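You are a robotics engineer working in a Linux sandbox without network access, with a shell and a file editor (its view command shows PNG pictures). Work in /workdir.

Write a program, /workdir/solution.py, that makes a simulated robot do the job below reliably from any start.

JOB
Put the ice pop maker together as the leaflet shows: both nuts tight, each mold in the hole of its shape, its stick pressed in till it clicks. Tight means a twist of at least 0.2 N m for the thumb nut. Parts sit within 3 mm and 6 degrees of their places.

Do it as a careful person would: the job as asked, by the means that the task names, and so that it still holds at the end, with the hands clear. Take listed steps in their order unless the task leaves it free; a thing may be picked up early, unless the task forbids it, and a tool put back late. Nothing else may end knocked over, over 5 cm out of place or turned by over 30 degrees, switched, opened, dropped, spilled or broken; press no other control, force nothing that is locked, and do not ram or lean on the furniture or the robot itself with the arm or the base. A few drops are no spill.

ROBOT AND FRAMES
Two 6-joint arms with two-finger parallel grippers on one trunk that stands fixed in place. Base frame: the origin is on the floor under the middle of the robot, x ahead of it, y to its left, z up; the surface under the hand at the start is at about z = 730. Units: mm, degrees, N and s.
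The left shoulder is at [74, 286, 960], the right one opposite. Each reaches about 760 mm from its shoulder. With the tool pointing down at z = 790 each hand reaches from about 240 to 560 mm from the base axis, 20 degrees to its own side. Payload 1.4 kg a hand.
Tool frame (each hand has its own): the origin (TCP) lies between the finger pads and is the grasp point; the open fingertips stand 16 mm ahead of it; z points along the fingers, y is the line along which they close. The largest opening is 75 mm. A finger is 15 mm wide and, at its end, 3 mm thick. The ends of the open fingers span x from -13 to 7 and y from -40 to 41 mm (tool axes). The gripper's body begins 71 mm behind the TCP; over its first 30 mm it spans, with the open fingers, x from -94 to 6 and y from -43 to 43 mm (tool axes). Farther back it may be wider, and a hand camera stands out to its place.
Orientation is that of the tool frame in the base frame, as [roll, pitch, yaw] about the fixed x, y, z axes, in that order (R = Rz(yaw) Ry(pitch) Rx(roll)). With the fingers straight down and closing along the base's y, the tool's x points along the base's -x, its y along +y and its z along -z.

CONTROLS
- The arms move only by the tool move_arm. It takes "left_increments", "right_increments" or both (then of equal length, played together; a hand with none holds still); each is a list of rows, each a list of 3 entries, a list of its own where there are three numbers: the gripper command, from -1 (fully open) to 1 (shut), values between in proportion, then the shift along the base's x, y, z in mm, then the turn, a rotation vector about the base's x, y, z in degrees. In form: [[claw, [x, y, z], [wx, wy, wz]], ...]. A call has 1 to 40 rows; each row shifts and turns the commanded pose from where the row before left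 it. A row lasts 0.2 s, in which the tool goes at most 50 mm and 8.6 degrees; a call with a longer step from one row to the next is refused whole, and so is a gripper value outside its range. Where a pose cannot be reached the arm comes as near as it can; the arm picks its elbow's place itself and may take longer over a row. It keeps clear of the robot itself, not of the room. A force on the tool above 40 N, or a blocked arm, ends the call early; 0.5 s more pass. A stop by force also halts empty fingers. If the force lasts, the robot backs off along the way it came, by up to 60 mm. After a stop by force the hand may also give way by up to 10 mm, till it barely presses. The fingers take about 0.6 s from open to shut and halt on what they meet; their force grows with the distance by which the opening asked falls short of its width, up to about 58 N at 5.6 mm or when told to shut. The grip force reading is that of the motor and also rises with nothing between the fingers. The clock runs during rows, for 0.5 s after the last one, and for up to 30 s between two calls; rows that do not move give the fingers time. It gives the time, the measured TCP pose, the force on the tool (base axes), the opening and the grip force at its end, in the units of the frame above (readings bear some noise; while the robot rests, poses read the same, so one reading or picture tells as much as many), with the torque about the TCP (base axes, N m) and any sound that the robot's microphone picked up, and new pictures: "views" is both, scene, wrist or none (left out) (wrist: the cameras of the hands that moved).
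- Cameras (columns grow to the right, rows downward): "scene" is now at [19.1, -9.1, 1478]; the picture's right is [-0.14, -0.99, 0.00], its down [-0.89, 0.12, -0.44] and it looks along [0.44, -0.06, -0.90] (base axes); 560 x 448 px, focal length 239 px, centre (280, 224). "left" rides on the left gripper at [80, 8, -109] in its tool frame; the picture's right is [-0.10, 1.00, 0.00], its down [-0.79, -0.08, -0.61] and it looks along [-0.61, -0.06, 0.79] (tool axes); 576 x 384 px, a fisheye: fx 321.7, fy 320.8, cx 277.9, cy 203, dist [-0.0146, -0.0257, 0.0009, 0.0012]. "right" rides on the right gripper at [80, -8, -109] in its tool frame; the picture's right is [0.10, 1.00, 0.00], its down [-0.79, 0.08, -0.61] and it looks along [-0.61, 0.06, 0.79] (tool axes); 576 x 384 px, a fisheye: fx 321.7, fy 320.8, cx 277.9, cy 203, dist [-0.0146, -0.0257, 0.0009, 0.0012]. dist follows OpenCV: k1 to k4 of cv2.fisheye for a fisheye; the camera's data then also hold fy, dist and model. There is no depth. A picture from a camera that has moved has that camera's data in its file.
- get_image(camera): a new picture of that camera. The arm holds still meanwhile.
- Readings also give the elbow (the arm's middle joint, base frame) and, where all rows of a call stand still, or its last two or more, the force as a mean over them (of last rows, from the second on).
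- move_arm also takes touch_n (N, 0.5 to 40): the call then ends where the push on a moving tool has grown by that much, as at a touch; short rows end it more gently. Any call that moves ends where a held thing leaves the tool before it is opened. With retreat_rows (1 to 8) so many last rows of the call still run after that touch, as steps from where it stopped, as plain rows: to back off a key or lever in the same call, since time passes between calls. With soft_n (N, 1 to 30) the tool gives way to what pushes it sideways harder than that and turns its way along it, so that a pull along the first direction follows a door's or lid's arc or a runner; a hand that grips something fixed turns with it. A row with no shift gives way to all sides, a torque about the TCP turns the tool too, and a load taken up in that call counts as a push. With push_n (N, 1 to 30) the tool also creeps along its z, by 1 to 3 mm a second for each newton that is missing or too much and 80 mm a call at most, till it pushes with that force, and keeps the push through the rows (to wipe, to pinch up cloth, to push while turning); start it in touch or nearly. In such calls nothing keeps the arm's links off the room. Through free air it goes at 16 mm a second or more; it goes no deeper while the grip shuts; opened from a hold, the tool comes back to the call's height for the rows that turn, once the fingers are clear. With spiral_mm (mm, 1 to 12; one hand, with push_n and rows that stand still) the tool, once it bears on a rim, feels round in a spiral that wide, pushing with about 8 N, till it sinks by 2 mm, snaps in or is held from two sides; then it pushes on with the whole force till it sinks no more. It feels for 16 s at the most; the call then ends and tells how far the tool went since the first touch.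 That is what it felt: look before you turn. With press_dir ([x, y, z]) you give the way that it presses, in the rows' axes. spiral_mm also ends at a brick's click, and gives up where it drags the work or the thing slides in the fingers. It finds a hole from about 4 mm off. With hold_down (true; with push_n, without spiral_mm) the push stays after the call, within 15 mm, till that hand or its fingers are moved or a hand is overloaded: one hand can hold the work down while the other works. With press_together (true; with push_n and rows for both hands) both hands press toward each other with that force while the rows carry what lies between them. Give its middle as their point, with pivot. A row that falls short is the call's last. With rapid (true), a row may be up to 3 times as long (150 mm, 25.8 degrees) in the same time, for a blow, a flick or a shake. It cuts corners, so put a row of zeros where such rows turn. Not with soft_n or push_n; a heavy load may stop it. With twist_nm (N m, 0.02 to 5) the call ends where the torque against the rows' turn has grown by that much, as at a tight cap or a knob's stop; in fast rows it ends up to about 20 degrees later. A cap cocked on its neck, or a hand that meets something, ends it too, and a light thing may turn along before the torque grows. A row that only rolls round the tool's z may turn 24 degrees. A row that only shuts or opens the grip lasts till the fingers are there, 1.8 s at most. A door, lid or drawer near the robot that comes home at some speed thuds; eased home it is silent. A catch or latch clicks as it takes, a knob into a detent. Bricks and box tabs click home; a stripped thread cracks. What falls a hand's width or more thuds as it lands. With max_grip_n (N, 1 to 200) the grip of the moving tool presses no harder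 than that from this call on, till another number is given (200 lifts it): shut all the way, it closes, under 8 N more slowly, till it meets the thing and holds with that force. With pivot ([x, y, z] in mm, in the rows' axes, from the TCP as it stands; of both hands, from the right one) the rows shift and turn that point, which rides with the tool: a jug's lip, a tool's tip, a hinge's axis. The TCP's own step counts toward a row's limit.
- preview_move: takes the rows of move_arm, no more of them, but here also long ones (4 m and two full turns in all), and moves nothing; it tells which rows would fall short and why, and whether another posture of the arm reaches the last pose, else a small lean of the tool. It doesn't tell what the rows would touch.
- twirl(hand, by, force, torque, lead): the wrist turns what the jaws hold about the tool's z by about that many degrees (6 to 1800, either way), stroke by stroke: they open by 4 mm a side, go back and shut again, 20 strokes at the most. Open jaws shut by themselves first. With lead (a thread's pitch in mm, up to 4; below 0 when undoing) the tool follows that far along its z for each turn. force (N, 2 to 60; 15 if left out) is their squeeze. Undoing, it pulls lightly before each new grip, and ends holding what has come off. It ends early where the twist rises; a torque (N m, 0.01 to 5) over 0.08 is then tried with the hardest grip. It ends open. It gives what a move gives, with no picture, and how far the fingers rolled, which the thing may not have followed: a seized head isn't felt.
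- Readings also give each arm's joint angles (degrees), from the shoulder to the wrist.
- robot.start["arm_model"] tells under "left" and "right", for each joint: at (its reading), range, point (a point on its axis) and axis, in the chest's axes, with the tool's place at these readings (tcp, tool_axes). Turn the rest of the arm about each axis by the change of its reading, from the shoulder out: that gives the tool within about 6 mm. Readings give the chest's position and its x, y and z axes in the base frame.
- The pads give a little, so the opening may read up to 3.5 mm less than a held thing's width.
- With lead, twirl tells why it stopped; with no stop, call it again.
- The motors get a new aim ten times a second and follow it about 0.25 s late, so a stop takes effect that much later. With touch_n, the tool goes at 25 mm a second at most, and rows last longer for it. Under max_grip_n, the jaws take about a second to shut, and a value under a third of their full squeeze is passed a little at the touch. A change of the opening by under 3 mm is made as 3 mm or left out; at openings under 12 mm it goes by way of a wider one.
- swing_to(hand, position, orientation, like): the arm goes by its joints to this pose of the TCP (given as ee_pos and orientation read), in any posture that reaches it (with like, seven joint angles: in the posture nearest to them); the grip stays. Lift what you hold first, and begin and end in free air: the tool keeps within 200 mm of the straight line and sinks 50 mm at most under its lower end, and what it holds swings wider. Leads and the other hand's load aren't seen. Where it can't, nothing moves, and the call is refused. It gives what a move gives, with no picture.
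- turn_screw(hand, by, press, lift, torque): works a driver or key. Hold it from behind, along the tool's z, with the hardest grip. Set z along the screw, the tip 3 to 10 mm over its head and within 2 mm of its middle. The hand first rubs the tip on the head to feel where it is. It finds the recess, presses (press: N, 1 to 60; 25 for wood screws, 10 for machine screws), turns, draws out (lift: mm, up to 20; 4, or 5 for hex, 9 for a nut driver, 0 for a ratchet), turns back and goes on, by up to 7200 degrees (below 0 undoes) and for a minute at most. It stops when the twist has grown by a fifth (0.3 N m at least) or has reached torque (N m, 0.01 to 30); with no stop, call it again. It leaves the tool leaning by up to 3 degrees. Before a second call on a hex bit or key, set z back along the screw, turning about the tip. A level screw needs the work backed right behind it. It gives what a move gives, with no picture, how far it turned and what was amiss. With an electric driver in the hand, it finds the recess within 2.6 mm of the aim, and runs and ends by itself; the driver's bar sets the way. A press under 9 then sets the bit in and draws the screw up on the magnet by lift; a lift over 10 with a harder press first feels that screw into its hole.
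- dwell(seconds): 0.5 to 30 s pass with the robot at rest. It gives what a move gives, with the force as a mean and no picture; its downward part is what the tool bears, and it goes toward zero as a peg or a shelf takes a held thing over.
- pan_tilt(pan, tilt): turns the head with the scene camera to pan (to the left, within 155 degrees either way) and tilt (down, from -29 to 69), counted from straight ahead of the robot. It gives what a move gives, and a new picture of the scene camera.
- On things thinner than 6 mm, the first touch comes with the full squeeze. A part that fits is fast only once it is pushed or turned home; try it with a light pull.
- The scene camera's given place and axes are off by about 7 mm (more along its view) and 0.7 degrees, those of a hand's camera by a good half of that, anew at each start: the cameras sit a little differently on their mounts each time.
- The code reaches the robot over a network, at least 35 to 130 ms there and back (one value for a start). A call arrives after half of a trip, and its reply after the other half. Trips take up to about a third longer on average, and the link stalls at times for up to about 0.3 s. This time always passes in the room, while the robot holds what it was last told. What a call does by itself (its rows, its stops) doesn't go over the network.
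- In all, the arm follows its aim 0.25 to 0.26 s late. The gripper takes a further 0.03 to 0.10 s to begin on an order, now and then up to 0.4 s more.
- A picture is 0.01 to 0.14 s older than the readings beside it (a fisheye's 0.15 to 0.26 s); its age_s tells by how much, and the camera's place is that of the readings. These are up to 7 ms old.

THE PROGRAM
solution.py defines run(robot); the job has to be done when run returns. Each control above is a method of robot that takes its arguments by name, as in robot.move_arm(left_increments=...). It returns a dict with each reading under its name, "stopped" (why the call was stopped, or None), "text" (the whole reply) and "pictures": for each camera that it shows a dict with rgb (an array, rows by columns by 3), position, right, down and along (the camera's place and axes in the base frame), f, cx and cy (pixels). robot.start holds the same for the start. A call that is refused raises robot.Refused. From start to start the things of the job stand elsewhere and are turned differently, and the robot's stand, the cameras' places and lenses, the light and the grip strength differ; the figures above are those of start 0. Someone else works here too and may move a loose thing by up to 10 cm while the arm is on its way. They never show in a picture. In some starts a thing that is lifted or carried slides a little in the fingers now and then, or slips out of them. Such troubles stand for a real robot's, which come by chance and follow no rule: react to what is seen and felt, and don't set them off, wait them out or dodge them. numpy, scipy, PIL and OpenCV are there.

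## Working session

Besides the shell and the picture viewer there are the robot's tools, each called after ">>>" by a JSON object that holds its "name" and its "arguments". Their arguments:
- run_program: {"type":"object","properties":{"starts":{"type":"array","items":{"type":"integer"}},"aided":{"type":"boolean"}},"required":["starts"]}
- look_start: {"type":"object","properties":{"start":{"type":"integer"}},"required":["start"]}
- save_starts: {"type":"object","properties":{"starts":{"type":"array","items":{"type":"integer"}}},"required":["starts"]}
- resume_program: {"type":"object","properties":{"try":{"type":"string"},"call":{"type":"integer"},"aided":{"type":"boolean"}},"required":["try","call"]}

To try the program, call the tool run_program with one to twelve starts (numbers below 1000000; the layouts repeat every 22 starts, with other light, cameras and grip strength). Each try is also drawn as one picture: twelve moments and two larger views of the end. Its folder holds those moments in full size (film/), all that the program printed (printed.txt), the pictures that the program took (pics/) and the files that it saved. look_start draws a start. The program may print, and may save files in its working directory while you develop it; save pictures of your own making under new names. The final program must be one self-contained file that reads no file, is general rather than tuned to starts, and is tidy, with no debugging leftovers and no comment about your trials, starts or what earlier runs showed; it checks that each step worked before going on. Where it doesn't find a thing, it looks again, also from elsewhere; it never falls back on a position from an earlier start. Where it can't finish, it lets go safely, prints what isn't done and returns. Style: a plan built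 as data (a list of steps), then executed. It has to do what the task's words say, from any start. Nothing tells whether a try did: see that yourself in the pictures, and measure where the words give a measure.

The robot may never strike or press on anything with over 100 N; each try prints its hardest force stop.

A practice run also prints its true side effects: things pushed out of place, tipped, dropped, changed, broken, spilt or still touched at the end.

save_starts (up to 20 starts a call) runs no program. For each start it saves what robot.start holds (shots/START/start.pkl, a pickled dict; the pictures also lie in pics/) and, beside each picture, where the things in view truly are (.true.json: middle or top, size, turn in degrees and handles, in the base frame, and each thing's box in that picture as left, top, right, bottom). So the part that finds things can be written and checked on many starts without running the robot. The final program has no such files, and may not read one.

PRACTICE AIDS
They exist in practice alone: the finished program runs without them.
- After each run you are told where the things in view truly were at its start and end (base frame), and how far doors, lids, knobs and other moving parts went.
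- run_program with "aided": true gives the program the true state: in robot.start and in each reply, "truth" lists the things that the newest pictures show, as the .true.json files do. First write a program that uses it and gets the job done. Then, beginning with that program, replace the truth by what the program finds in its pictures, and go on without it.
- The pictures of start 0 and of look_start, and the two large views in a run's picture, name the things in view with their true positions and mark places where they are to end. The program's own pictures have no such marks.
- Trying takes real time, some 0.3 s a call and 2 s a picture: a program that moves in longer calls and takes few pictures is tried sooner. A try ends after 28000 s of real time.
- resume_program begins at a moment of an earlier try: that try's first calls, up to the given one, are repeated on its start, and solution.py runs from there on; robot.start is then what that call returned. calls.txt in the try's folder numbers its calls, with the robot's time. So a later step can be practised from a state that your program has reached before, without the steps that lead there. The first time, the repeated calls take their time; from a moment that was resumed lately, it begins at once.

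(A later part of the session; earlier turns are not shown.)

```bash
cd /workdir && cat src/e_find.py src/f_space.py
```

```text
# ------------------------------------------------------------------ finding things

CHANCE = np.random.default_rng(0)
VIVID = ("red", "green", "yellow", "blue")
LEANS = {"stick": (0, 104, 116), "mold": (0, 83, 180), "stand": (0, 90), "nut": (0, 90), "plate": (0,)}


def family(kind):
    return kind.split()[-1]


def spun(T, changes, about):
    """Poses that are shifted and turned in the base's axes, each about a point of its own frame."""
    R = Rotation.from_rotvec(changes[:, 3:], degrees=True).as_matrix() @ T[..., :3, :3]
    return pose(R, apply(T, about) + changes[:, :3] - R @ about)


class Sheet:
    """A picture, and what the known things explain of it."""

    def __init__(self, picture, table):
        self.picture = picture
        height, width = picture.cover.shape
        pixels = np.mgrid[0:width:2, 0:height:2].T.reshape(-1, 2) + 0.5
        self.rays, self.size = picture.rays(pixels), (width, height)
        self.depth, self.owner = np.full(len(pixels), FAR), np.full(len(pixels), "", object)
        self.open = picture.shows(np.mgrid[0:width, 0:height].T, 0)
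        smooth = cv2.GaussianBlur(picture.rgb, (0, 0), 0.7)
        self.looks = {colour: ramp(feature(colour, smooth) - least, -drop / 3, drop / 3).astype(np.float32)
                      for colour, (_, least, drop) in COLOURS.items()}
        self.looks["sky"] *= 1 - self.looks["blue"]
        self.looks["wood"] *= 1 - np.maximum(self.looks["yellow"], self.looks["green"])
        ground = picture.at_height(pixels, TABLE)
        self.off_table = self.whole(((ground[:, :2] < table[0]) | (ground[:, :2] > table[1])).any(1))
        self.pixel_area = self.whole(norm(ground - picture.T[:3, 3]) / picture.focal[0]) ** 2

    def whole(self, coarse):
        coarse = coarse.reshape(self.size[1] // 2, -1).astype(np.float32)
        return cv2.resize(coarse, self.size, interpolation=cv2.INTER_NEAREST)

    def paint(self, shape, T):
        depth = depth_of(shape, T, self.picture.T[:3, 3], self.rays)
        self.owner[depth < self.depth] = shape.colour
        self.depth = np.minimum(self.depth, depth)

    def tune(self, kind):
        """Rates each pixel for a thing of that kind: +1 if it calls for one, -1 if it rules one out."""
        colour = SHAPES[kind].colour
        hiding = VIVID + ("white",) * (colour == "wood")
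        unexplained = {each: self.looks[each] * (1 - cv2.dilate(self.whole(self.owner == each), np.ones((5, 5))))
                       for each in (colour, *hiding)}
        other = np.max([unexplained[each] * (each != colour) for each in unexplained], 0)
        if kind == "stand":
            patches = cv2.connectedComponents((unexplained[colour] * self.open > 0.3).astype(np.uint8))[1]
            areas = np.bincount(patches.ravel(), (self.pixel_area * (1 + 20 * self.off_table)).ravel())
            unexplained[colour] *= areas[patches] < 20000
        elif colour == "white":
            unexplained[colour] *= 1 - self.off_table * (self.whole(self.owner == "") > 0)
        self.rating = (unexplained[colour] - (1 - self.looks[colour]) * (1 - other)) * self.open
        self.layers = np.dstack([self.rating, np.minimum(self.whole(self.depth) + 5, self.picture.cover)])

    def rate(self, points):
        """The rating at points (rows x columns x 3), zero where they are hidden."""
        layers = sample(self.layers, self.picture.pixels(points).clip(-9, 999))
        return layers[..., 0] * (layers[..., 1] > norm(points - self.picture.T[:3, 3].astype(points.dtype)))


class Finder:
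    """Looks in pictures for poses at which a thing covers the pixels of its colour that nothing else explains."""

    def __init__(self, world, pictures, without=()):
        self.world, self.pictures = world, pictures
        self.sheets = [Sheet(picture, world.table) for picture in pictures]
        for body in world.bodies:
            if body not in without:
                self.paint(body)

    def paint(self, body):
        for sheet in self.sheets:
            sheet.paint(body.shape, body.T)

    def tune(self, kind):
        for sheet in self.sheets:
            sheet.tune(kind)

    def score(self, shape, poses, count=120):
        """For each pose, the area that speaks for it less that against it, and all of the area that speaks."""
        skin, normals, area = shape.skin(count)
        poses = poses.astype(np.float32)
        points = skin.astype(np.float32) @ poses[:, :3, :3].transpose(0, 2, 1) + poses[:, None, :3, 3]
        centres = apply(poses, shape.centre)
        total, speaking = np.zeros((2, len(poses)))
        for sheet in self.sheets:
            to_eye = sheet.picture.T[:3, 3] - centres
            i = np.flatnonzero(unit(to_eye) @ sheet.picture.T[:3, 2] < -0.4)
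            if len(i):
                facing = ((unit(to_eye[i])[:, None] @ poses[i, :3, :3])[:, 0] @ normals.T).clip(0)
                rating = sheet.rate(points[i]) * facing
                weight = area * np.minimum(sheet.picture.focal[0] / norm(to_eye[i]), 1) ** 2
                total[i] += weight * rating.sum(1)
                speaking[i] += weight * abs(rating).sum(1)
        sunk = np.maximum(TABLE - 3 - points[..., 2].min(1), 0)
        return total - sunk * speaking / 20, speaking

    def climb(self, shape, poses, spread, count=120, tumble=True):
        """The best pose near any of the given ones, by random steps that grow finer."""
        scores = self.score(shape, poses, count)[0]
        for kept, tries, rounds, scale in ((150, 1, 7, 1.0), (40, 3, 8, 0.7), (10, 10, 8, 0.4), (2, 40, 6, 0.2)):
            best = np.argsort(-scores)[:kept]
            poses, scores = poses[best], scores[best]
            for _ in range(rounds):
                trial = np.repeat(poses, tries, 0)
                steps = CHANCE.normal(size=(len(trial), 6)) * spread * scale * CHANCE.uniform(0.2, 1, (len(trial), 1))
                trial = spun(trial, steps, shape.centre)
                if tumble:
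                    rolls = CHANCE.uniform(0, 180, len(trial)) * (CHANCE.random(len(trial)) < 0.3)
                    trial = trial @ pose(rot(Z, rolls))
                rated = self.score(shape, trial, count)[0].reshape(-1, tries)
                pick = rated.argmax(1) + tries * np.arange(len(poses))
                better = rated.max(1) > scores
                poses[better], scores[better] = trial[pick[better]], rated.max(1)[better]
        T = poses[scores.argmax()]
        total, speaking = self.score(shape, T[None], count)
        return T, total[0], total[0] / max(speaking[0], 1)

    def level(self, kind, around, reach, turns=15):
        """A thing that lies level, within reach of the given pose."""
        self.tune(kind)
        changes = CHANCE.uniform(-1, 1, (1500, 6)) * np.r_[np.broadcast_to(reach, 2), 0, 0, 0, turns]
        shape = SHAPES[kind]
        return self.climb(shape, spun(around, changes, shape.centre), LEVEL * (20, 20, 0, 0, 0, 4), 300, False)

    def spots(self, low, high, count, tried):
        """Points in a box, away from those tried, at which the pictures agree on an unexplained thing."""
        spots = [np.zeros((0, 3))]
        for sheet in self.sheets:
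            pixels = np.argwhere(sheet.rating > 0.6)[:, ::-1]
            if len(pixels):
                pixels = pixels[CHANCE.integers(len(pixels), size=30000 // len(self.sheets))]
                spots.append(sheet.picture.at_height(pixels, CHANCE.uniform(low[2], high[2], len(pixels))))
        spots = np.vstack(spots)
        spots = spots[((spots > low) & (spots < high)).all(1)]
        for point in tried:
            spots = spots[norm(spots - point) > 40]
        if len(spots) < 10:
            return None
        votes = np.array([sheet.rate(spots[None])[0] for sheet in self.sheets])
        votes = np.minimum(votes.clip(0).sum(0), 3) + 1.5 * votes.clip(None, 0).sum(0)
        odds = np.exp(3 * (votes - votes.max()))
        return spots[CHANCE.choice(len(spots), count, p=odds / odds.sum())]

    def judge(self, kind, T):
        """Fits a pose to the edges. Gives the pose, and a merit that is zero unless the thing is there."""
        trial = self.world.add(kind, T, np.array([2, 2, 2, 3, 3, 5.0]))
        self.world.fit(self.pictures, [trial], current=False)
        self.world.remove(trial)
        total, speaking = self.score(trial.shape, trial.T[None], 400)
        there = trial.support > 0.45 and total[0] > max(0.45 * speaking[0], 100)
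        return trial.T, total[0] * trial.support * there

    def loose(self, kind, low, high, count=1500):
        """The best pose of a part within a box, standing or lying, and its merit."""
        self.tune(kind)
        shape, found, tried = SHAPES[kind], [(None, 0.0)], []
        rolls = {"round stick": (0, 45, 90, 135), "square stick": (0, 90), "plate": (0, 90)}.get(kind, (0,))
        for _ in range(3):
            spots = self.spots(low, high, count, tried)
            if spots is None or any(merit for _, merit in found):
                break
            for lean in LEANS[family(kind)]:
                R = rot(Z, CHANCE.uniform(0, 360, count)) @ rot(Y, lean) @ rot(Z, 90 * CHANCE.integers(2, size=count))
                skin = shape.skin(120)[0][CHANCE.integers(120, size=count)]
                poses = pose(R, spots - (R @ skin[..., None])[..., 0])
                T, _, share = self.climb(shape, poses, np.array([8, 8, 8, 5, 5, 18.0]))
                tried.append(apply(T, shape.centre))
                if share > 0.3:
                    found += [self.judge(kind, T @ pose(rot(Z, roll))) for roll in rolls]
        return max(found, key=lambda each: each[1])
# ------------------------------------------------------------------ room to move

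ROOMY = 30.0


def distances(shape, points, within):
    """The least distance from a shape for each row of points."""
    return shape.distance(points.reshape(-1, 3), within).reshape(len(points), -1).min(1)


def separation(a, b, relative):
    """The distance of shape a, at each of its poses in b's frame, from shape b; ROOMY at most."""
    return np.minimum(distances(b, apply(relative, a.probes), ROOMY),
                      distances(a, apply(invert(relative), b.probes), ROOMY))


def hand_pieces(opening):
    """The pieces of a hand: shape, pose in the tool's frame, and the extra room that each is given."""
    fingers = [(FINGERS[side], pose(at=np.multiply.outer(opening, Y) * side / 2), 0) for side in (1, -1)]
    return fingers + [(PALM, np.eye(4), 3), (CAMERA, np.eye(4), 3)]


def hand_room(poses, openings, things):
    """The room between a hand at each of some poses and some shapes, each with its pose."""
    return np.min([separation(piece, shape, invert(T) @ poses @ local) - extra
                   for piece, local, extra in hand_pieces(openings) for shape, T in things], 0)


class Space:
    """What stands in the way of one arm. The other arm counts unless it is to make way."""

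    def __init__(self, world, hand, without=(), alone=False):
        self.arm, self.balls, self.floor = world.arms[hand], np.zeros((0, 3)), world.floor
        self.things = [(MAST, np.eye(4))] + [
            (body.shape, body.T) for body in world.bodies
            if body not in without and body.arm is not self.arm and not (alone and body.arm)]
        if not alone:
            other = world.arms[OTHER[hand]]
            self.add_arm(other, other.T, other.opening)

    def add_arm(self, arm, T, opening):
        self.things += [(shape, T @ local) for shape, local, _ in hand_pieces(opening)]
        self.balls = arm.balls(arm.solve(T)[0])
        return self

    def near(self, centres, radius):
        """The things that balls of that radius may come near, each with the indices of those balls."""
        for shape, T in self.things:
            local = (centres - T[:3, 3]) @ T[:3, :3]
            which = np.flatnonzero(norm(local - local.clip(shape.low, shape.high)) < radius + ROOMY)
            if len(which):
                yield shape, T, which, local[which]

    def piece_room(self, piece, poses):
        """The room that a shape has at each of some poses."""
        room = np.minimum((poses[:, 2, :3] @ piece.probes.T).min(1) + poses[:, 2, 3] - self.floor, ROOMY)
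        for shape, T, which, _ in self.near(apply(poses, piece.centre), piece.radius):
            room[which] = np.minimum(room[which], separation(piece, shape, invert(T) @ poses[which]))
        return room

    def room(self, poses, opening=None, load=None):
        """The room that the arm has with its tool at each of some poses. load is a shape and its grip."""
        arm, poses = self.arm, np.asarray(poses)
        pieces = hand_pieces(arm.opening if opening is None else opening) + ([(*load, 0)] if load else [])
        balls = arm.balls(arm.solve(poses)[0])
        others = np.concatenate([balls[:, :UPPER_BALLS], np.tile(self.balls, (len(poses), 1, 1))], 1)
        room = np.full(len(poses), ROOMY)
        for piece, local, extra in pieces:
            own = poses @ local
            to_arms = distances(piece, apply(invert(own), others), ARM_BALL + ROOMY) - ARM_BALL
            room = np.minimum(room, np.minimum(self.piece_room(piece, own) - extra, to_arms))
        moving = balls[:, 4:]
        centres, ball_room = moving.reshape(-1, 3), moving[..., 2].ravel() - self.floor
        for shape, _, which, local in self.near(centres, ARM_BALL):
            ball_room[which] = np.minimum(ball_room[which], shape.distance(local, ARM_BALL + ROOMY))
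        if len(self.balls):
            ball_room = np.minimum(ball_room, cdist(centres, self.balls).min(1) - ARM_BALL)
        return np.minimum(room, ball_room.reshape(len(poses), -1).min(1) - ARM_BALL)

    def way(self, corners, load, wanted):
        """Whether the arm is free on straight lines between joint angles; near the ends it needs less room."""
        q = np.vstack([corners[:1]] + [np.linspace(a, b, 2 + int(strides(self.arm.hand, a, b) * 2.5))[1:]
                                       for a, b in zip(corners, corners[1:])])
        poses = self.arm.nearly(q)
        room = self.room(poses, load=load)
        gone = np.r_[0, np.cumsum(norm(np.diff(poses[:, :3, 3], axis=0)))]
        needed = np.minimum(np.minimum(room[0] - 1.5 + 0.1 * gone, room[-1] - 1.5 + 0.1 * (gone[-1] - gone)), wanted)
        return (room >= needed).all()

    def route(self, T, wanted=20):
        """Joint angles through which the tool gets to T without touching anything, or None."""
        arm = self.arm
        load = arm.load and (arm.load.shape, arm.load.grip)
        goal = arm.solve(T)[0]
        if self.way(np.array([arm.q, goal]), load, wanted):
            return [arm.q, goal]
        count, routes = 150, []
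        ends = np.array([arm.T, T])
        rise = CHANCE.uniform(0, 1, (count, 1)) * np.maximum(1030 - ends[:, 2, 3], 90)
        back = CHANCE.uniform(0, 1, (count, 2, 1)) ** 2 * 120 * ends[:, :3, 2]
        vias, slack = arm.solve(pose(ends[:, :3, :3], ends[:, :3, 3] + rise[..., None] * Z - back))
        for k, (first, second) in enumerate(vias):
            if slack[k].min() > 0:
                routes.append([arm.q, first, second, goal])
            middle = (arm.q + goal) / 2 + CHANCE.normal(size=6) * (25, 25, 25, 30, 25, 15) * CHANCE.uniform(0.2, 1.2)
            if arm.solve(arm.nearly(middle))[1] > 3 and (abs(arm.solve(arm.nearly(middle))[0] - middle) < 1).all():
                routes += [[arm.q, middle, goal]] + [[arm.q, first, middle, second, goal]] * int(slack[k].min() > 0)
        routes.sort(key=lambda route: sum(strides(arm.hand, a, b) for a, b in zip(route, route[1:])))
        inner = np.vstack([route[1:-1] for route in routes])
        rooms = np.split(self.room(arm.nearly(inner), load=load), np.cumsum([len(route) - 2 for route in routes]))
        for route, room in zip(routes, rooms):
            if room.min() >= wanted and self.way(np.array(route), load, wanted):
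                return route
        return self.route(T, wanted / 2) if wanted > 6 else None


def strides(hand, a, b):
    """How many rows of a call the way between two sets of joint angles takes at an easy pace."""
    poses = links(hand, np.linspace(a, b, 5))[0]
    cosines = ((poses[1:, :3, :3] * poses[:-1, :3, :3]).sum((1, 2)) - 1) / 2
    return max(norm(np.diff(poses[:, :3, 3], axis=0)).max() / 9, np.arccos(cosines.clip(-1, 1)).max() / RAD / 1.8)
```

```bash
cd /workdir && cat src/g_rig.py src/h_survey.py src/i_grasps.py
```

```text
# ------------------------------------------------------------------ moving and looking

LENS = np.array([80.0, 0, -109])
SIGHT = rot(Y, -20) @ Z
PARKED = np.array([-58.0, -8, 92, 82, 90, 0])
SLIP = np.array([1.2, 0.2, 1.2, 0.6, 2.5, 0.6])
PAD, FINGERTIP = np.array([-1.0, 0, 9]), np.array([0.6, 0, 15.5])


class Failure(Exception):
    """Something did not work out; the step that it belongs to is begun again."""


def in_sight(world, T, points, without=()):
    """Which points the camera of a hand at pose T would show."""
    x, y, z = (apply(invert(T), points) - LENS).T
    seen = (z > 0) & (-x > 0.1 * z) & (-x < 0.62 * z) & (abs(y) < 0.8 * z)
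    eye = apply(T, LENS)
    for body in world.bodies:
        i = np.flatnonzero(seen & (body not in without))
        seen[i] = depth_of(body.shape, body.T, eye, unit(points[i] - eye)) > norm(points[i] - eye) - 3
    return seen


class Rig:
    """The robot, with the estimate that its readings and pictures feed."""

    def __init__(self, robot):
        self.robot, self.reply = robot, robot.start
        self.world = World(robot.start)
        self.arms = self.world.arms
        self.aims = {hand: arm.reading for hand, arm in self.arms.items()}
        self.openings = {hand: FULL_OPEN for hand in HANDS}
        self.looks, self.snaps = {hand: 0 for hand in HANDS}, 0

    def call(self, name, **options):
        try:
            self.reply = getattr(self.robot, name)(**options)
        except self.robot.Refused as refusal:
            raise Failure(f"a call was refused: {refusal}") from None
        self.world.read(self.reply)
        self.snaps += any(sound in str(self.reply.get("heard")) for sound in ("snap", "click"))
        return self.reply

    def check_loads(self):
        """Fails if the fingers that held a thing have shut on nothing."""
        for arm in self.arms.values():
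            body = arm.load
            if body and arm.opening < min(arm.span / 2, 4):
                self.world.put(body, shifted(body.T, (TABLE + 20 - body.centre[2]) * Z), np.ones(6))
                body.doubted = True
                raise Failure(f"the {body.kind} has slipped out of the {arm.hand} hand")

    def row(self, hand, A, B):
        shift, rotation = gap(A, B)
        return [float(np.clip(1 - 2 * self.openings[hand] / FULL_OPEN, -1, 1)), shift.tolist(), rotation.tolist()]

    def play(self, hand, aims, **options):
        """Aims a hand's motors at some poses in turn; tells whether they went through all of them."""
        for first in range(0, len(aims), 40):
            part = aims[first:first + 40]
            rows = [self.row(hand, A, B) for A, B in zip([self.aims[hand]] + part, part)]
            reply = self.call("move_arm", **{hand + "_increments": rows}, **options)
            through = not reply["stopped"] and not any("out of reach" in key for key in reply)
            self.aims[hand] = part[-1] if through else self.arms[hand].reading
            self.check_loads()
            if not through:
                return False
        return True

    def aim_for(self, hand, T):
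        """Where to aim the motors for the tool to go from where it is to the true pose T."""
        arm = self.arms[hand]
        shift, rotation = gap(arm.reading, arm.reading_for(T))
        return pose(turn(rotation) @ self.aims[hand][:3, :3], self.aims[hand][:3, 3] + shift)

    def steer(self, hand, corners, mm, degrees, rest=1, **options):
        """Aims the motors along straight lines through some poses, by so much a row at most."""
        corners = [self.aims[hand], *corners]
        aims = [T for A, B in zip(corners, corners[1:]) for T in between(A, B, mm, degrees)]
        return self.play(hand, aims + aims[-1:] * rest, **options)

    def follow(self, hand, poses, degrees, **options):
        """Moves the tool through true poses that lie close together."""
        return self.steer(hand, [self.aim_for(hand, T) for T in poses], 20, degrees, **options)

    def slide(self, hand, T, pace=12, rest=1):
        """Moves the tool straight to T, by at most pace mm a row."""
        return self.steer(hand, [self.aim_for(hand, T)], pace, min(pace / 2, 6), rest)

    def settle(self, hand, T, mm=0.5, degrees=0.4, tries=4):
        """Takes out what the soft joints have left of the way to T."""
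        for _ in range(tries):
            shift, rotation = gap(self.arms[hand].T, T)
            if norm(shift) < mm and norm(rotation) < degrees:
                break
            self.slide(hand, T)

    def relax(self, hand):
        """Aims the motors at where the tool is, so that it presses on nothing."""
        self.steer(hand, [self.arms[hand].reading], 12, 6, 0)

    def travel(self, hand, T, alone=True):
        """Takes the tool to T by a free way, as a rule after the other arm has made room."""
        arm = self.arms[hand]
        if alone:
            self.park(OTHER[hand])
        route = Space(self.world, hand).route(T) if arm.solve(T)[1] > 0 else None
        if route is None:
            raise Failure(f"the {hand} hand finds no free way")
        route[0], route[-1] = (joints(hand, each)[0] for each in (self.aims[hand], arm.reading_for(T)))
        aims = []
        for a, b in zip(route, route[1:]):
            count = strides(hand, a, b) + 2
            times = np.linspace(0, 1, 200)
            speeds = np.cumsum(np.minimum(np.minimum(times, 1 - times) * count / 2, 1) + 0.01)
            shares = np.interp(np.linspace(0, 1, math.ceil(count) + 1), times, speeds - speeds[0])[1:]
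            aims += list(links(hand, a + (b - a) * (shares / shares[-1])[:, None])[0])
        if not self.steer(hand, aims, 49, 8.5, 0):
            raise Failure(f"the {hand} arm was stopped on its way: {self.reply['stopped']}")

    def park(self, hand):
        arm = self.arms[hand]
        if abs(arm.q - PARKED).max() > 5:
            self.travel(hand, arm.nearly(PARKED), alone=False)

    def open_to(self, hand, opening, **options):
        self.openings[hand] = min(opening, FULL_OPEN)
        self.play(hand, [self.aims[hand]] * 2, **options)

    def snap(self, hand):
        """A picture of a hand's camera, once the arm is at rest."""
        self.play(hand, [self.aims[hand]], views="wrist")
        return self.world.picture(hand, self.reply["pictures"][hand])

    def look(self, hand):
        """Takes a picture and refines the estimate by it."""
        world, arm, pictures = self.world, self.arms[hand], [self.snap(hand)]
        self.looks[hand] += 1
        if arm.load:
            world.loosen([arm.load], SLIP, arm.T[:3, :3], apply(arm.T, PAD))
        world.fit(pictures, with_fingers=self.looks[hand] < 5)
        if arm.load and arm.load.support < 0.5:
            world.loosen([arm.load], 4 * SLIP, arm.T[:3, :3], apply(arm.T, PAD))
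            world.fit(pictures, [arm.load])
        world.watch(pictures)
        return pictures

    def overview(self):
        """A picture of the head camera with both arms out of its way."""
        for hand in HANDS:
            self.park(hand)
        return self.world.picture("scene", self.call("pan_tilt", pan=0, tilt=60)["pictures"]["scene"])

    def viewpoints(self, hand, targets, near, flattest, count=140):
        """Free poses, at random, from which a hand's camera looks at one of the targets."""
        arm, tries = self.arms[hand], 40 * count
        R = rot(Z, CHANCE.uniform(0, 360, tries)) @ rot(Y, CHANCE.uniform(0, 90, tries))
        R = R @ rot(Z, CHANCE.uniform(0, 360, tries)) @ DOWN
        sight, targets = R @ SIGHT, targets[CHANCE.integers(len(targets), size=tries)]
        poses = pose(R, targets - sight * CHANCE.uniform(near, 380, (tries, 1)) - R @ LENS)
        slope = np.arccos(-sight[:, 2]) / RAD
        poses = poses[(arm.solve(poses)[1] > 6) & (slope < flattest)][:3 * count]
        if len(poses):
            load = arm.load and (arm.load.shape, arm.load.grip)
            poses = poses[Space(self.world, hand).room(poses, load=load) > 24]
        return poses[:count]

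    def scan(self, hand, points, most, earlier=(), near=220, flattest=60):
        """Takes pictures until each of the points was seen from several sides, or so many are taken."""
        arm, pictures = self.arms[hand], []
        self.park(OTHER[hand])
        poses = self.viewpoints(hand, points, near, flattest)
        if not len(poses):
            return pictures
        to_eyes = apply(poses, LENS)[:, None] - points
        worth = np.array([in_sight(self.world, T, points) for T in poses]) * np.minimum(290 / norm(to_eyes), 1) ** 2

        def discount(T):
            to_eye = apply(T, LENS) - points
            apart = np.arccos((unit(to_eyes) * unit(to_eye)).sum(-1).clip(-1, 1)) / RAD
            worth[:] *= 1 - in_sight(self.world, T, points) * (norm(to_eye) < 420) * (1 - 0.5 * ramp(apart, 10, 45))

        for picture in earlier:
            if picture.name in HANDS:
                discount(picture.tool)
        while len(pictures) < most and worth.sum(1).max() > 0.02 * len(points):
            best = (worth.sum(1) / (1 + 0.002 * abs(arm.solve(poses)[0] - arm.q).max(1))).argmax()
            self.travel(hand, poses[best])
            pictures += self.look(hand)
            discount(poses[best])
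        return pictures
# ------------------------------------------------------------------ the survey of the table

STANDING = np.array([6, 6, 0.3, 0.05, 0.05, 2])
COUNTS = {"plate": 1, **{kind: 2 for kind in sorted(PARTS, key=lambda kind: family(kind) != "mold")}}


def lattice(low, high, height, step=25):
    return block(np.arange(low[0], high[0], step), np.arange(low[1], high[1], step), (height,))


class Surveyor(Rig):
    """Finds the things on the table, and finds them again."""

    @contextlib.contextmanager
    def aloft(self, height):
        """Keeps the arms so far over the table, clear of things that are not yet found."""
        self.world.floor = TABLE + height
        try:
            yield
        finally:
            self.world.floor = TABLE

    def find_furniture(self):
        world, picture = self.world, self.overview()
        for body in [body for body in world.bodies if body.kind != "platform"]:
            world.remove(body)
        finder = Finder(world, [picture])

        def find(kind, around, reach, turns=12):
            T, _, share = finder.level(kind, around, reach, turns)
            if share < 0.4:
                raise Failure(f"the {kind} is not seen")
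            finder.paint(world.add(kind, T, STANDING * (1, 1, 10 if kind == "plate" else 1, 1, 1, 1)))
            return T[:3, 3]

        base = find("base", pose(rot(Z, 90), (450, 0, TABLE)), (220, 300))
        rack = find("rack", pose(at=base + (-50, -300, 0)), 130)
        board = find("board", pose(at=base + (-50, 300, 0)), 130)
        find("plate", pose(at=board + 20 * Z), 130)
        find("leaflet", pose(at=(rack + board) / 2 + 190 * X), 40, 5)
        world.fit([picture], world.bodies)
        world.table = np.array([rack[:2] - (190, 240), board[:2] + (200, 240)])
        return picture

    def free_of_things(self, points):
        for body in self.world.bodies:
            points = points[body.shape.distance(apply(invert(body.T), points), 5) > 4]
        return points

    def box(self, centre=np.zeros(3), reach=1000):
        """The corners of the room over the table within reach of a point."""
        low, high = self.world.table
        return (np.r_[np.maximum(centre[:2] - reach, low - 40), TABLE],
                np.r_[np.minimum(centre[:2] + reach, high + 40), TABLE + 170])

    def survey(self, *_):
        world = self.world
        for hand in HANDS:
            self.open_to(hand, FULL_OPEN)
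        pictures = [self.find_furniture()]
        rack, board = world.one("rack").T, world.one("board").T
        left = lattice(board[:2, 3] - (150, 170), board[:2, 3] + (140, 30), TABLE + 60)
        right = self.free_of_things(lattice(rack[:2, 3] - (205, 140), rack[:2, 3] + (140, 190), TABLE + 25))
        roof = apply(rack, np.repeat(RACK_HOLES, 4, 0) + 20 * Z)
        with self.aloft(125):
            pictures += self.scan("left", left, 4)
            pictures += self.scan("right", np.vstack([right, roof]), 6)
        self.collect(pictures, *self.box())
        unsure = [body for body in world.all("stick") if body.evidence < 200]
        if self.missing() or unsure:
            hidden = sum(in_sight(world, each.tool, right) for each in pictures[1:]) < 2
            pictures += self.scan("right", right[hidden | (CHANCE.random(len(right)) < 0.2)], 4, pictures, 170, 78)
            for body in unsure:
                world.remove(body)
            self.collect(pictures, *self.box())
        self.review()

    def missing(self):
        return [kind for kind, count in COUNTS.items() if len(self.world.all(kind)) < count]

    def adopt(self, kind, T, pictures):
        body = self.world.add(kind, T, np.array([2, 2, 2, 2, 2, 4.0]))
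        self.world.fit(pictures, [body], current=False)
        if kind == "nut":
            self.world.turn_up(pictures, body)
        return body

    def collect(self, pictures, low, high, former=()):
        """Adds the missing parts that the pictures show within a box, or where such a part was before."""
        world = self.world
        for picture in pictures:
            world.aim(picture)
        finder = Finder(world, pictures)
        holders = [world.one("rack").T @ pose(rot(Z, 90), (x, -80, BOARD_TOP)) for x in (0, 95)]
        for kind in self.missing():
            likely = [body.T for body in former if body.kind == kind] + holders * (kind == "stand")
            while kind in self.missing():
                found = [finder.loose(kind, low, high)] + [finder.judge(kind, T) for T in likely]
                T, merit = max(found, key=lambda each: each[1])
                if not merit:
                    break
                finder.paint(self.adopt(kind, T, pictures))

    def comb(self, centre, reach, most, height):
        """Pictures of a stretch of the table from several sides."""
        points = self.free_of_things(lattice(*self.box(centre, reach), TABLE + 30, min(reach / 6, 40)))
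        pictures = []
        with self.aloft(height):
            for hand in HANDS:
                own = points[SIDE[hand] * points[:, 1] < 60]
                if len(own) > 0.3 * len(points):
                    pictures += self.scan(hand, own, most, flattest=60 if height > 100 else 78)
        return pictures

    def find_again(self, body):
        """Looks for a thing around the place where it was, ever more widely."""
        world = self.world
        pictures = [self.overview()] + self.comb(body.centre, 120, 3, 125)
        if body.kind in COUNTS:
            world.remove(body)
            self.collect(pictures, *self.box(body.centre, 260), [body])
            return
        T, _, share = Finder(world, pictures, [body]).level(body.kind, body.T, 130, 40)
        if share < 0.4:
            raise Failure(f"the {body.kind} is not seen")
        riders = [other for other in world.bodies if other.home and body.kind == "base"]
        for other in riders:
            other.T = T @ invert(body.T) @ other.T
        body.T, body.doubted = T, False
        world.loosen([body] + riders, STANDING)
        world.fit(pictures, [body] + riders, current=False)

    def review(self):
        """Finds again whatever is in doubt, and searches the whole table for what is missing."""
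        for _ in range(8):
            doubted = [body for body in self.world.bodies if body.doubted and not body.arm]
            if doubted:
                self.find_again(max(doubted, key=lambda body: body.shape.radius))
        pictures = []
        for height in (125, 50):
            if self.missing():
                pictures += [self.overview()] + self.comb(np.zeros(3), 1000, 5, height)
                self.collect(pictures, *self.box())

    def expect_no_surprise(self):
        for body in self.world.bodies:
            if body.doubted:
                raise Failure(f"the {body.kind} is not where it was")
# ------------------------------------------------------------------ grasps, and the choice among them

AJAR, STAND_OFF = 9.0, 55.0


def grasp_sites(kind):
    """Where a thing can be pinched: the point, the line of closing, the width there, and a cost."""
    form = kind.split()[0]
    around = [rot(Z, a) @ X for a in range(0, 180, 30)]
    if form in FORMS:
        length, width = FORMS[form][1:3]
        sides = [(axis, length) for axis in around] if form == "round" else [(X, length), (Y, width)]
    if kind == "base":
        return [((end * STUD_X, y, 32), X, 21, abs(y) / 40) for end in (1, -1) for y in (-20, 0, 20)]
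    if kind == "stand":
        return [((0, y, z), X, 12.2, abs(y) / 30 + (56 - z) / 60) for y in (-17, 0, 17) for z in (56, 36, 12)] + [
            ((0, 0, z), Y, 56, 0.8 + (58 - z) / 60) for z in (58, 35, 12)]
    if kind == "plate":
        return [((0, 0, z), axis, width, cost + (z - 14) / 4) for z in (14, 16)
                for axis, width, cost in ((Y, 10, 0), (X, 46, 1))]
    if kind == "nut":
        return [((0, 0, z), axis, 25, cost) for z, cost in ((11, 0), (14, 0.6), (7, 1.2)) for axis in around]
    if family(kind) == "mold":
        return [((0, 0, z), axis, size - 9.2 * max(1 - z / COLLAR, 0), cost) for axis, size in sides
                for z, cost in ((87, 0), (55, 0.6), (25, 0.8))]
    return ([((0, 0, z), Y, 11, cost) for z, cost in ((82, 0), (91, 0.2), (100, 0.6))] + [((0, 0, 98), X, 21, 1.2)]
            + [((0, 0, z), axis, width, cost + (40 - z) / 40) for z in (8, 24, 40)
               for axis, width, cost in ((Y, 3, 0.4), (X, 10, 0.6))]
            + [((0, 0, CAP + 2), axis, size + 4, 1.0) for axis, size in sides[::3 if form == "round" else 1]])


def backed(poses, distance):
    """Tool poses drawn back along the fingers."""
    return poses @ pose(at=-distance * Z)


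class Grasps:
    """Poses of the tool in a thing's frame, with the width between the fingers and a cost for each."""

    def __init__(self, poses, widths, costs):
        self.poses, self.widths, self.costs = poses, np.asarray(widths, float), np.asarray(costs, float)

    def __getitem__(self, which):
        return Grasps(self.poses[which], self.widths[which], self.costs[which])


@functools.lru_cache(maxsize=None)
def grasps_of(kind):
    poses, widths, costs = [], [], []
    for point, axis, width, cost in grasp_sites(kind):
        for side, lean in itertools.product((1, -1), range(0, 360, 15)):
            along = rot(axis, lean) @ -Z
            R = np.c_[np.cross(side * axis, along), side * axis, along]
            poses.append(pose(R, point - R @ PAD))
            widths.append(width)
            costs.append(cost)
    every, thing = Grasps(np.array(poses), widths, costs), [(SHAPES[kind], np.eye(4))]
    every = every[hand_room(every.poses, every.widths + 4, thing) > 0.9]
    for distance in (8, 18, 30, 45):
        every = every[hand_room(backed(every.poses, distance), every.widths + AJAR + 5, thing) > 1.5]
    return every


def sharing(kind, T, width):
    """The room that each grasp of a thing has beside a hand that holds it with its tool at T."""
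    every = grasps_of(kind)
    holder = [(shape, T @ local) for shape, local, _ in hand_pieces(width + AJAR)]
    room = hand_room(every.poses, every.widths + AJAR, holder)
    for distance in (20, STAND_OFF):
        i = np.flatnonzero(room > 2)
        if len(i):
            leaving = [(shape, backed(T, distance) @ local) for shape, local, _ in hand_pieces(width + AJAR)]
            room[i] = np.min([room[i], hand_room(backed(every.poses[i], distance), every.widths[i] + AJAR, holder),
                              hand_room(every.poses[i], every.widths[i], leaving)], 0)
    return room


def hardship(space, stages, openings):
    """The cost of each of some ways of the tool, given as its poses at each stage; infinite if it is barred."""
    slack = np.min([space.arm.solve(poses)[1] for poses in stages], 0)
    room = np.where(slack > 4, ROOMY, 0)
    for poses in stages:
        i = np.flatnonzero(room > 1)
        if len(i):
            room[i] = np.minimum(room[i], space.room(poses[i], openings[i]))
    return np.where(room > 1, 2 * ramp(slack, 18, 4) ** 2 + 0.3 * ramp(slack, 45, 10) + 4 * ramp(room, 6, 1) ** 2, np.inf)


def best_of(costs, poses, count):
    """The cheapest few of some grasps that are not much alike."""
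    costs, chosen = costs.copy(), []
    while len(chosen) < count and np.isfinite(costs.min()):
        chosen.append(costs.argmin())
        costs[norm((poses - poses[chosen[-1]])[:, :3].reshape(-1, 12) / np.tile((1, 1, 1, 50), 3)) < 0.6] += 0.7
        costs[chosen[-1]] = np.inf
    return chosen
```

```bash
cd /workdir && cat src/j_planner.py src/k_seats.py
```

```text
# ------------------------------------------------------------------ planning a part's way

# A hand's hold on a part: the tool's pose in the part's frame, the width between the fingers, its cost, the
# shifts by which the part leaves its place, and the tool's pose and opening before the fingers shut, if askew.
Hold = collections.namedtuple("Hold", "hand T width cost exit askew", defaults=[None, None])
# Where a part goes with a hold: to its "seat", onto a "shelf" to be taken anew, or "over" to the other hand.
Leg = collections.namedtuple("Leg", "cost hold to T next", defaults=[None])
# A part's seat: the thing that has it, the part's poses there, the heights over them at which the part has to
# get past a rim (each with its play), the tool's greatest angle from the upright, and the hands that may do it.
Seat = collections.namedtuple("Seat", "parent poses gates lean hands", defaults=[HANDS])
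REGRASP = 3.0
RESTS = {"stick": (104, 116), "mold": (0, 83, 180), "stand": (0, 90), "nut": (0, 90, 180), "plate": (0,)}


def along(shifts, step):
    """Shifts at most a step apart along a way from zero through the given shifts."""
    corners = np.vstack([np.zeros(3), shifts])
    return np.vstack([np.linspace(a, b, 1 + max(1, math.ceil(norm(b - a) / step)))[1:]
                      for a, b in zip(corners, corners[1:])])


class Planner:
    """Finds the holds by which a part gets from where it is to a seat; whim varies the choice."""

    def __init__(self, world, body, whim=0.0, without=()):
        every = grasps_of(body.kind)
        self.every = Grasps(every.poses, every.widths, every.costs + whim * CHANCE.random(len(every.costs)))
        self.world, self.body, self.sharing = world, body, {}
        self.spaces = {hand: Space(world, hand, [body, *without], alone=True) for hand in HANDS}

    def free(self, poses):
        return self.spaces["left"].piece_room(self.body.shape, poses)

    def exits(self):
        """Ways by which the part gets clear of what is around it: straight up, or else sideways first."""
        T = self.body.T
        heights = np.arange(5, 125, 5.0)
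        room = self.free(shifted(T, heights[:, None] * Z))
        stuck = T[2, 2] > 0.97
        if stuck or room.min() > -1.2:
            clear = np.flatnonzero((np.minimum.accumulate(room[::-1])[::-1] >= min(room.max(), 12) - 2) & (heights > 20))
            yield 0.0, [heights[clear[0] if len(clear) else -1] * Z]
            if stuck:
                return
        ways = [[lift * Z, lift * Z + length * way, (lift + 50) * Z + length * way]
                for lift in (3, 9, 17) for length in (15, 30, 50, 75, 105, 135) for way in rot(Z, range(0, 360, 15)) @ X]
        steps = [along(way, 7) for way in ways]
        rooms = np.split(self.free(shifted(T, np.vstack(steps))), np.cumsum([len(each) for each in steps]))
        costs = np.array([0.5 + norm(way[1]) / 80 + 0.15 * ramp(room, 5, -1).sum() + 9 * ramp(room[-1], 6, 0)
                          if room.min() > -1.2 else np.inf for way, room in zip(ways, rooms)])
        for _ in range(4):
            best = costs.argmin()
            if costs[best] < 8:
                yield costs[best], ways[best]
            costs[[angle(way[1] * (1, 1, 0), ways[best][1] * (1, 1, 0)) < 35 for way in ways]] = np.inf

    def takings(self, hand, grasps, openings, exits):
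        """The cost of taking the part with each of some grasps, and the way out that goes with it."""
        space, poses = self.spaces[hand], self.body.T @ grasps.poses
        reaching = hardship(space, [backed(poses, distance) for distance in (0, 15, 32, STAND_OFF)], openings)
        i, costs = np.flatnonzero(np.isfinite(reaching)), np.full((len(exits), len(poses)), np.inf)
        for k, (cost, way) in enumerate(exits if len(i) else ()):
            leaving = hardship(space, [shifted(poses[i], by) for by in along(way, 22)], grasps.widths[i])
            costs[k, i] = cost + np.maximum(reaching[i], leaving) + grasps.costs[i] + 0.4 * (1 + poses[i, 2, 2])
        return costs.min(0), [exits[k][1] for k in costs.argmin(0)]

    def squeezes(self, hand, exits):
        """Holds for a cramped place: the fingers come in askew, and turn the part as they shut."""
        every, space, body = self.every, self.spaces[hand], self.body
        limits = np.array([2, 4, 2, 22, 8, 22, 8.0])
        near = np.flatnonzero((body.T @ every.poses)[:, 2, 2] < 0.1)
        index, changes = CHANCE.choice(near, 2500), CHANCE.uniform(-1, 1, (2500, 7)) * limits

        def tools(index, changes):
            R = Rotation.from_rotvec(changes[:, 3:6], degrees=True).as_matrix()
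            return every.poses[index] @ pose(R, PAD + changes[:, :3] - R @ PAD), every.widths[index] + 13 + changes[:, 6]

        for _ in range(6):
            poses, openings = tools(index, changes)
            room = np.minimum(space.arm.solve(body.T @ poses)[1] / 2, 6) - 20 * (openings > FULL_OPEN)
            for distance in (0, 18, 45):
                i = np.flatnonzero(room > np.percentile(room, 50 if distance else 0) - 1e-6) if distance else np.flatnonzero(room > 0)
                room[np.setdiff1d(np.arange(len(room)), i)] -= 5
                if len(i):
                    back = backed(poses[i], distance)
                    own = 1.5 * hand_room(back, openings[i], [(body.shape, np.eye(4))])
                    room[i] = np.min([room[i], own, space.room(body.T @ back, openings[i])], 0)
            best = np.argsort(norm(changes[:, 3:6:2]) / 20 + every.costs[index] - room)
            best = best[np.sort(np.unique(index[best], return_index=True)[1])][:40]
            index, changes = np.repeat(index[best], 12), np.repeat(changes[best], 12, 0)
            steps = CHANCE.normal(size=changes.shape) * limits / 4 * (np.arange(len(index)) % 12 > 0)[:, None]
            changes = np.clip(changes + steps, -limits, limits)
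        index, changes = index[::12], changes[::12]
        poses, openings = tools(index, changes)
        extra = np.where(hand_room(poses, openings, [(body.shape, np.eye(4))]) > 1, 1 + norm(changes[:, 3:6:2]) / 15, np.inf)
        costs, ways = self.takings(hand, Grasps(poses, every.widths[index], every.costs[index] + extra), openings, exits)
        return [Hold(hand, every.poses[index[i]], every.widths[index[i]], costs[i], ways[i], (poses[i], openings[i]))
                for i in best_of(costs, poses, 6)]

    def seatings(self, hand, grasps, seat):
        """The cost of seating the part with each of some grasps, and the best of the seat's poses for each."""
        poses = (seat.parent.T @ seat.poses)[:, None] @ grasps.poses
        lean = np.arccos((-poses[..., 2, 2]).clip(-1, 1)) / RAD
        costs, which = np.full(lean.shape, np.inf), np.nonzero((lean < seat.lean) & (hand in seat.hands))
        if len(which[0]):
            poses = poses[which]
            stages = [poses, backed(poses, 20), backed(poses, 45)]
            stages += [shifted(poses, by) for by in along([(seat.gates[0][0] + 15) * Z], 30)]
            openings = grasps.widths[which[1]] + AJAR
            costs[which] = hardship(self.spaces[hand], stages, openings) + (lean[which] / 45) ** 2
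        return costs.min(0) + grasps.costs, seat.poses[costs.argmin(0)]

    def holds(self, hand, costs, count, exits=None):
        every = self.every
        return [Hold(hand, every.poses[i], every.widths[i], costs[i], exits and exits[i])
                for i in best_of(costs, every.poses, count)]

    def first_holds(self, exits):
        holds = []
        for hand in HANDS:
            costs, ways = self.takings(hand, self.every, self.every.widths + AJAR, exits)
            holds += self.holds(hand, costs, 10, ways)
        if min([hold.cost for hold in holds] + [9]) > exits[0][0] + 2.5:
            holds += [hold for hand in HANDS for hold in self.squeezes(hand, exits)]
        return holds

    def crowding(self, hold):
        """The cost of each grasp while another hand has this hold."""
        key = hold.T.tobytes()
        if key not in self.sharing:
            room = sharing(self.body.kind, hold.T, hold.width)
            self.sharing[key] = np.where(room > 3, 3 * ramp(room, 16, 3) ** 2, np.inf)
        return self.sharing[key]

    def meeting(self, giver, taker):
        """A pose of the part in the air at which two hands can both hold it."""
        R = Rotation.random(5000, CHANCE).as_matrix()
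        poses = pose(R, CHANCE.uniform((310, -130, 880), (470, 130, 1060), (len(R), 3)) - R @ self.body.shape.centre)
        slack = np.min([self.world.arms[hold.hand].solve(backed(poses @ hold.T, distance))[1]
                        for hold in (giver, taker) for distance in (0, STAND_OFF)], 0)
        order = np.argsort(poses[:, 2, 3] / 100 + 3 * ramp(slack, 30, 8) + 99 * (slack < 8))[:60]
        poses = poses[order[slack[order] > 8]]
        for hold, distance in itertools.product((giver, taker), (0, STAND_OFF)):
            if len(poses):
                load = (self.body.shape, invert(hold.T)) if distance == 0 else None
                poses = poses[self.spaces[hold.hand].room(backed(poses @ hold.T, distance), hold.width + 20, load) > 20]
        for T in poses[:12]:
            arms = [self.world.arms[hold.hand] for hold in (giver, taker)]
            space = Space(self.world, taker.hand, self.world.bodies, alone=True)
            space.add_arm(arms[0], T @ giver.T, giver.width + AJAR)
            ends = np.array([backed(T @ taker.T, distance) for distance in (0, STAND_OFF)])
            balls = [arm.balls(arm.solve(T @ hold.T)[0]) for arm, hold in zip(arms, (giver, taker))]
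            if space.room(ends, taker.width + AJAR).min() > 2 and cdist(*balls).min() > 2 * ARM_BALL + 25:
                return T
        return None

    @functools.lru_cache(maxsize=4)
    def shelves(self, leans):
        """Poses at which the part can rest free on the table, a board or the rack."""
        world, shape = self.world, self.body.shape
        rack, board, plate = (world.one(kind) for kind in ("rack", "board", "plate"))
        areas = [(rack.T, (-150, 150), (200, 500), 0), (board.T, (-120, -115), (120, 115), BOARD_TOP),
                 (rack.T, (-120, -110), (120, 110), BOARD_TOP)]
        if shape.radius < 20:
            areas += [(rack.T, (-95, -5), (95, 110), RACK_TOP)]
            areas += [(plate.T, (x - 15, -4), (x + 15, 4), PLATE_TOP) for x in (-70, 70) if plate]
        spots = np.vstack([apply(T, CHANCE.uniform((*low, z), (*high, z), (300, 3))) for T, low, high, z in areas])
        spots = spots[cdist(spots, apply(rack.T, RACK_HOLES)).min(1) > 16]
        R = rot(Z, CHANCE.uniform(0, 360, len(spots))) @ rot(Y, CHANCE.choice(leans, len(spots)))
        poses = pose(R, spots - (R @ shape.centre) * (1, 1, 0) - (R[:, 2] @ shape.corners.T).min(1)[:, None] * Z)
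        poses = poses[self.free(shifted(poses, 15 * Z)) > 13.5]
        return poses[(self.free(shifted(poses, 30 * Z)) > 25) & (self.free(shifted(poses, 90 * Z)) > 25)]

    def shelf(self, *holds, leans=(0,)):
        """A pose at which the part can be put down with one hold and taken up with the next."""
        poses, costs = self.shelves(leans), 0
        for hold in holds:
            if len(poses):
                tools = poses @ hold.T
                stages = [tools, backed(tools, 25), backed(tools, STAND_OFF), shifted(tools, 40 * Z)]
                own = hardship(self.spaces[hold.hand], stages, np.full(len(poses), hold.width + 20))
                poses, costs = poses[np.isfinite(own)], (costs + own)[np.isfinite(own)]
        return poses[costs.argmin()] if len(poses) else None

    def chains(self, firsts, seat):
        """Orders of holds that may lead to the seat: cost, holds, and how each passes to the next."""
        every, stands = self.every, family(self.body.kind) in ("mold", "nut")
        floor = Shape("wood", [slab(900, 900, -50, 0)], step=900)
        seating = {hand: self.seatings(hand, every, seat)[0] for hand in HANDS}
        lasts = [hold for hand in HANDS for hold in self.holds(hand, seating[hand], 8)]
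        for first in firsts:
            taker = OTHER[first.hand]
            for last in self.holds(taker, seating[taker] + self.crowding(first), 4):
                yield first.cost + REGRASP + last.cost, (first, last), "over"
            upright = stands and hand_room(first.T[None], first.width + AJAR, [(floor, np.eye(4))])[0] > 1.5
            for last in lasts:
                if upright:
                    yield first.cost + REGRASP - 0.5 + last.cost, (first, last), "shelf"
                if last.hand == first.hand:
                    for middle in self.holds(taker, every.costs + self.crowding(first) + self.crowding(last), 2):
                        yield first.cost + 2 * REGRASP + middle.cost + last.cost, (first, middle, last), "over"

    def held(self):
        arm = self.body.arm
        return Hold(arm.hand, invert(self.body.grip), arm.opening, 0.0, None)

    def leg(self, seat):
        """The next leg of the part's way to the seat, from where it lies or with the hold that it is in."""
        if self.body.arm:
            return self.best_leg([self.held()], seat)
        exits = self.exits()
        tried = list(itertools.islice(exits, 1))
        leg = tried and self.best_leg(self.first_holds(tried), seat)
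        if not leg:
            tried += list(exits)
            leg = tried and self.best_leg(self.first_holds(tried), seat)
        return leg or None

    def best_leg(self, firsts, seat):
        cost, leg = np.inf, None
        for hand in seat.hands:
            own = [hold for hold in firsts if hold.hand == hand]
            if own:
                grasps = Grasps(np.array([hold.T for hold in own]), *zip(*(hold[2:4] for hold in own)))
                costs, poses = self.seatings(hand, grasps, seat)
                if costs.min() < cost:
                    cost = costs.min()
                    leg = Leg(cost, own[costs.argmin()], "seat", poses[costs.argmin()])
        if not firsts or cost < min(hold.cost for hold in firsts) + REGRASP:
            return leg
        for total, holds, how in sorted(self.chains(firsts, seat), key=lambda chain: chain[0])[:40]:
            if total > cost:
                break
            stations = [(self.meeting if how == "over" else self.shelf)(*pair) for pair in zip(holds, holds[1:])]
            if all(T is not None for T in stations):
                return Leg(total, holds[0], how, stations[0], holds[1])
        return leg
# ------------------------------------------------------------------ where the parts belong

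NUT_STARTS, NUT_ENDS, NUT_PINCH = STUD_TOP - 6.5, STAND_TOP + PLATE_TOP, 90.0
TOWARD = {"left": Y, "right": -Y, "far": X, "near": -X}
STIFFNESS = np.array([1.4, 1.4, 1.4, 0.175, 0.175, 0.175])


def turned(at, turns):
    return pose(rot(Z, turns), at)


def farthest(body, points, where):
    """Of some points in a thing's frame, the one that lies most to a side of the table."""
    return max(points, key=lambda point: apply(body.T, point) @ TOWARD[where])


def built_in(world, kind, where):
    for body in world.all(kind):
        if body.home == where:
            return body
    raise Failure(f"the {where} {kind} is not in its place")


def sweep(world, hand, stand):
    """The tool's poses, 4 degrees apart, through which a hand can turn a nut clockwise on a stand."""
    poses = stand.T @ turned((0, 0, NUT_PINCH), -np.arange(0, 720, 4)) @ pose(DOWN, -DOWN @ PAD)
    space = Space(world, hand, alone=True)
    free = (space.arm.solve(poses)[1] > 8) & (space.arm.solve(shifted(poses, 30 * Z))[1] > 4)
    free &= space.room(poses, 40.0) > 3
    runs = [list(run) for is_free, run in itertools.groupby(range(len(poses)), free.__getitem__) if is_free]
    return poses[max(runs, key=len, default=[])]


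def seat_of(world, kind, where):
    form, base = kind.split()[0], world.one("base")
    if kind == "stand":
        at = farthest(base, [(end * STUD_X, 0, SOCKET_FLOOR) for end in (1, -1)], where)
        return Seat(base, turned(at, (0, 180)), [(SOCKET_TOP - SOCKET_FLOOR, 0.7)], 50)
    if kind == "plate":
        return Seat(base, turned((0, 0, SOCKET_FLOOR + STAND_TOP), (0, 180)), [(STUD_TOP - STAND_TOP, 0.7)], 50)
    if kind == "nut":
        stand = built_in(world, "stand", where)
        spans = {hand: len(sweep(world, hand, stand)) for hand in HANDS}
        hands = [hand for hand in HANDS if spans[hand] >= np.clip(max(spans.values()), 15, 35)]
        return Seat(stand, turned(NUT_STARTS * Z, range(0, 360, 30)), [(STUD_TOP - NUT_STARTS, 0.7)], 6, hands)
    plate = built_in(world, "plate", "top")
    if family(kind) == "mold":
        at = farthest(plate, [at for hole, at in HOLES if hole == form], where) + (PLATE_TOP - COLLAR) * Z
        turns = range(0, 360, {"round": 30, "square": 90, "flat": 180}[form])
        return Seat(plate, turned(at, turns), [(COLLAR, 1.5), (14, 1.0)], 62)
    mold = built_in(world, form + " mold", where)
    lengthwise = azimuth(mold.T[:3, :3].T @ plate.T[:3, 0])
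    turn_by = lengthwise if form == "round" else 90 * round(lengthwise / 90)
    return Seat(mold, turned((MOLD_TOP - CAP) * Z, (turn_by, turn_by + 180)), [(CAP, 1.5), (CAP - PLUG + 1, 0.9)], 80)


def rack_seats(world):
    """The holes of the rack in which no stick stands."""
    rack = world.one("rack")
    caps = np.array([apply(stick.T, PLUG * Z) for stick in world.all("stick")])
    return [Seat(rack, turned(at - PLUG * Z, range(0, 360, 30)), [(PLUG, 1.0)], 95)
            for at in RACK_HOLES if norm(caps - apply(rack.T, at)).min() > 25]


def misfit(body, seat):
    """How far a part's middle lies beside and over its place in a seat, and how much it leans there."""
    T = invert(seat.parent.T) @ body.T
    off = apply(T, body.shape.centre) - apply(seat.poses[0], body.shape.centre)
    return norm(off[:2]), off[2], angle(T[:3, 2], Z)


def sits(body, seat, margin=1.0):
    beside, over, lean = misfit(body, seat)
    lowest = NUT_ENDS - NUT_STARTS if body.kind == "nut" else 0
    highest = 2 if family(body.kind) == "stick" else 0
    return beside < 3 * margin and lowest - 3 * margin < over < highest + 2.5 * margin and lean < 6 * margin


def straining(hand, aims, force):
    """The joint angles to aim at for the fingertips, blocked at some poses, to push with a force."""
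    q = joints(hand, aims)[0]
    T, points, axes = links(hand, q)
    return q + np.cross(axes, apply(T, FINGERTIP)[..., None, :] - points) @ force / 1000 / STIFFNESS
```

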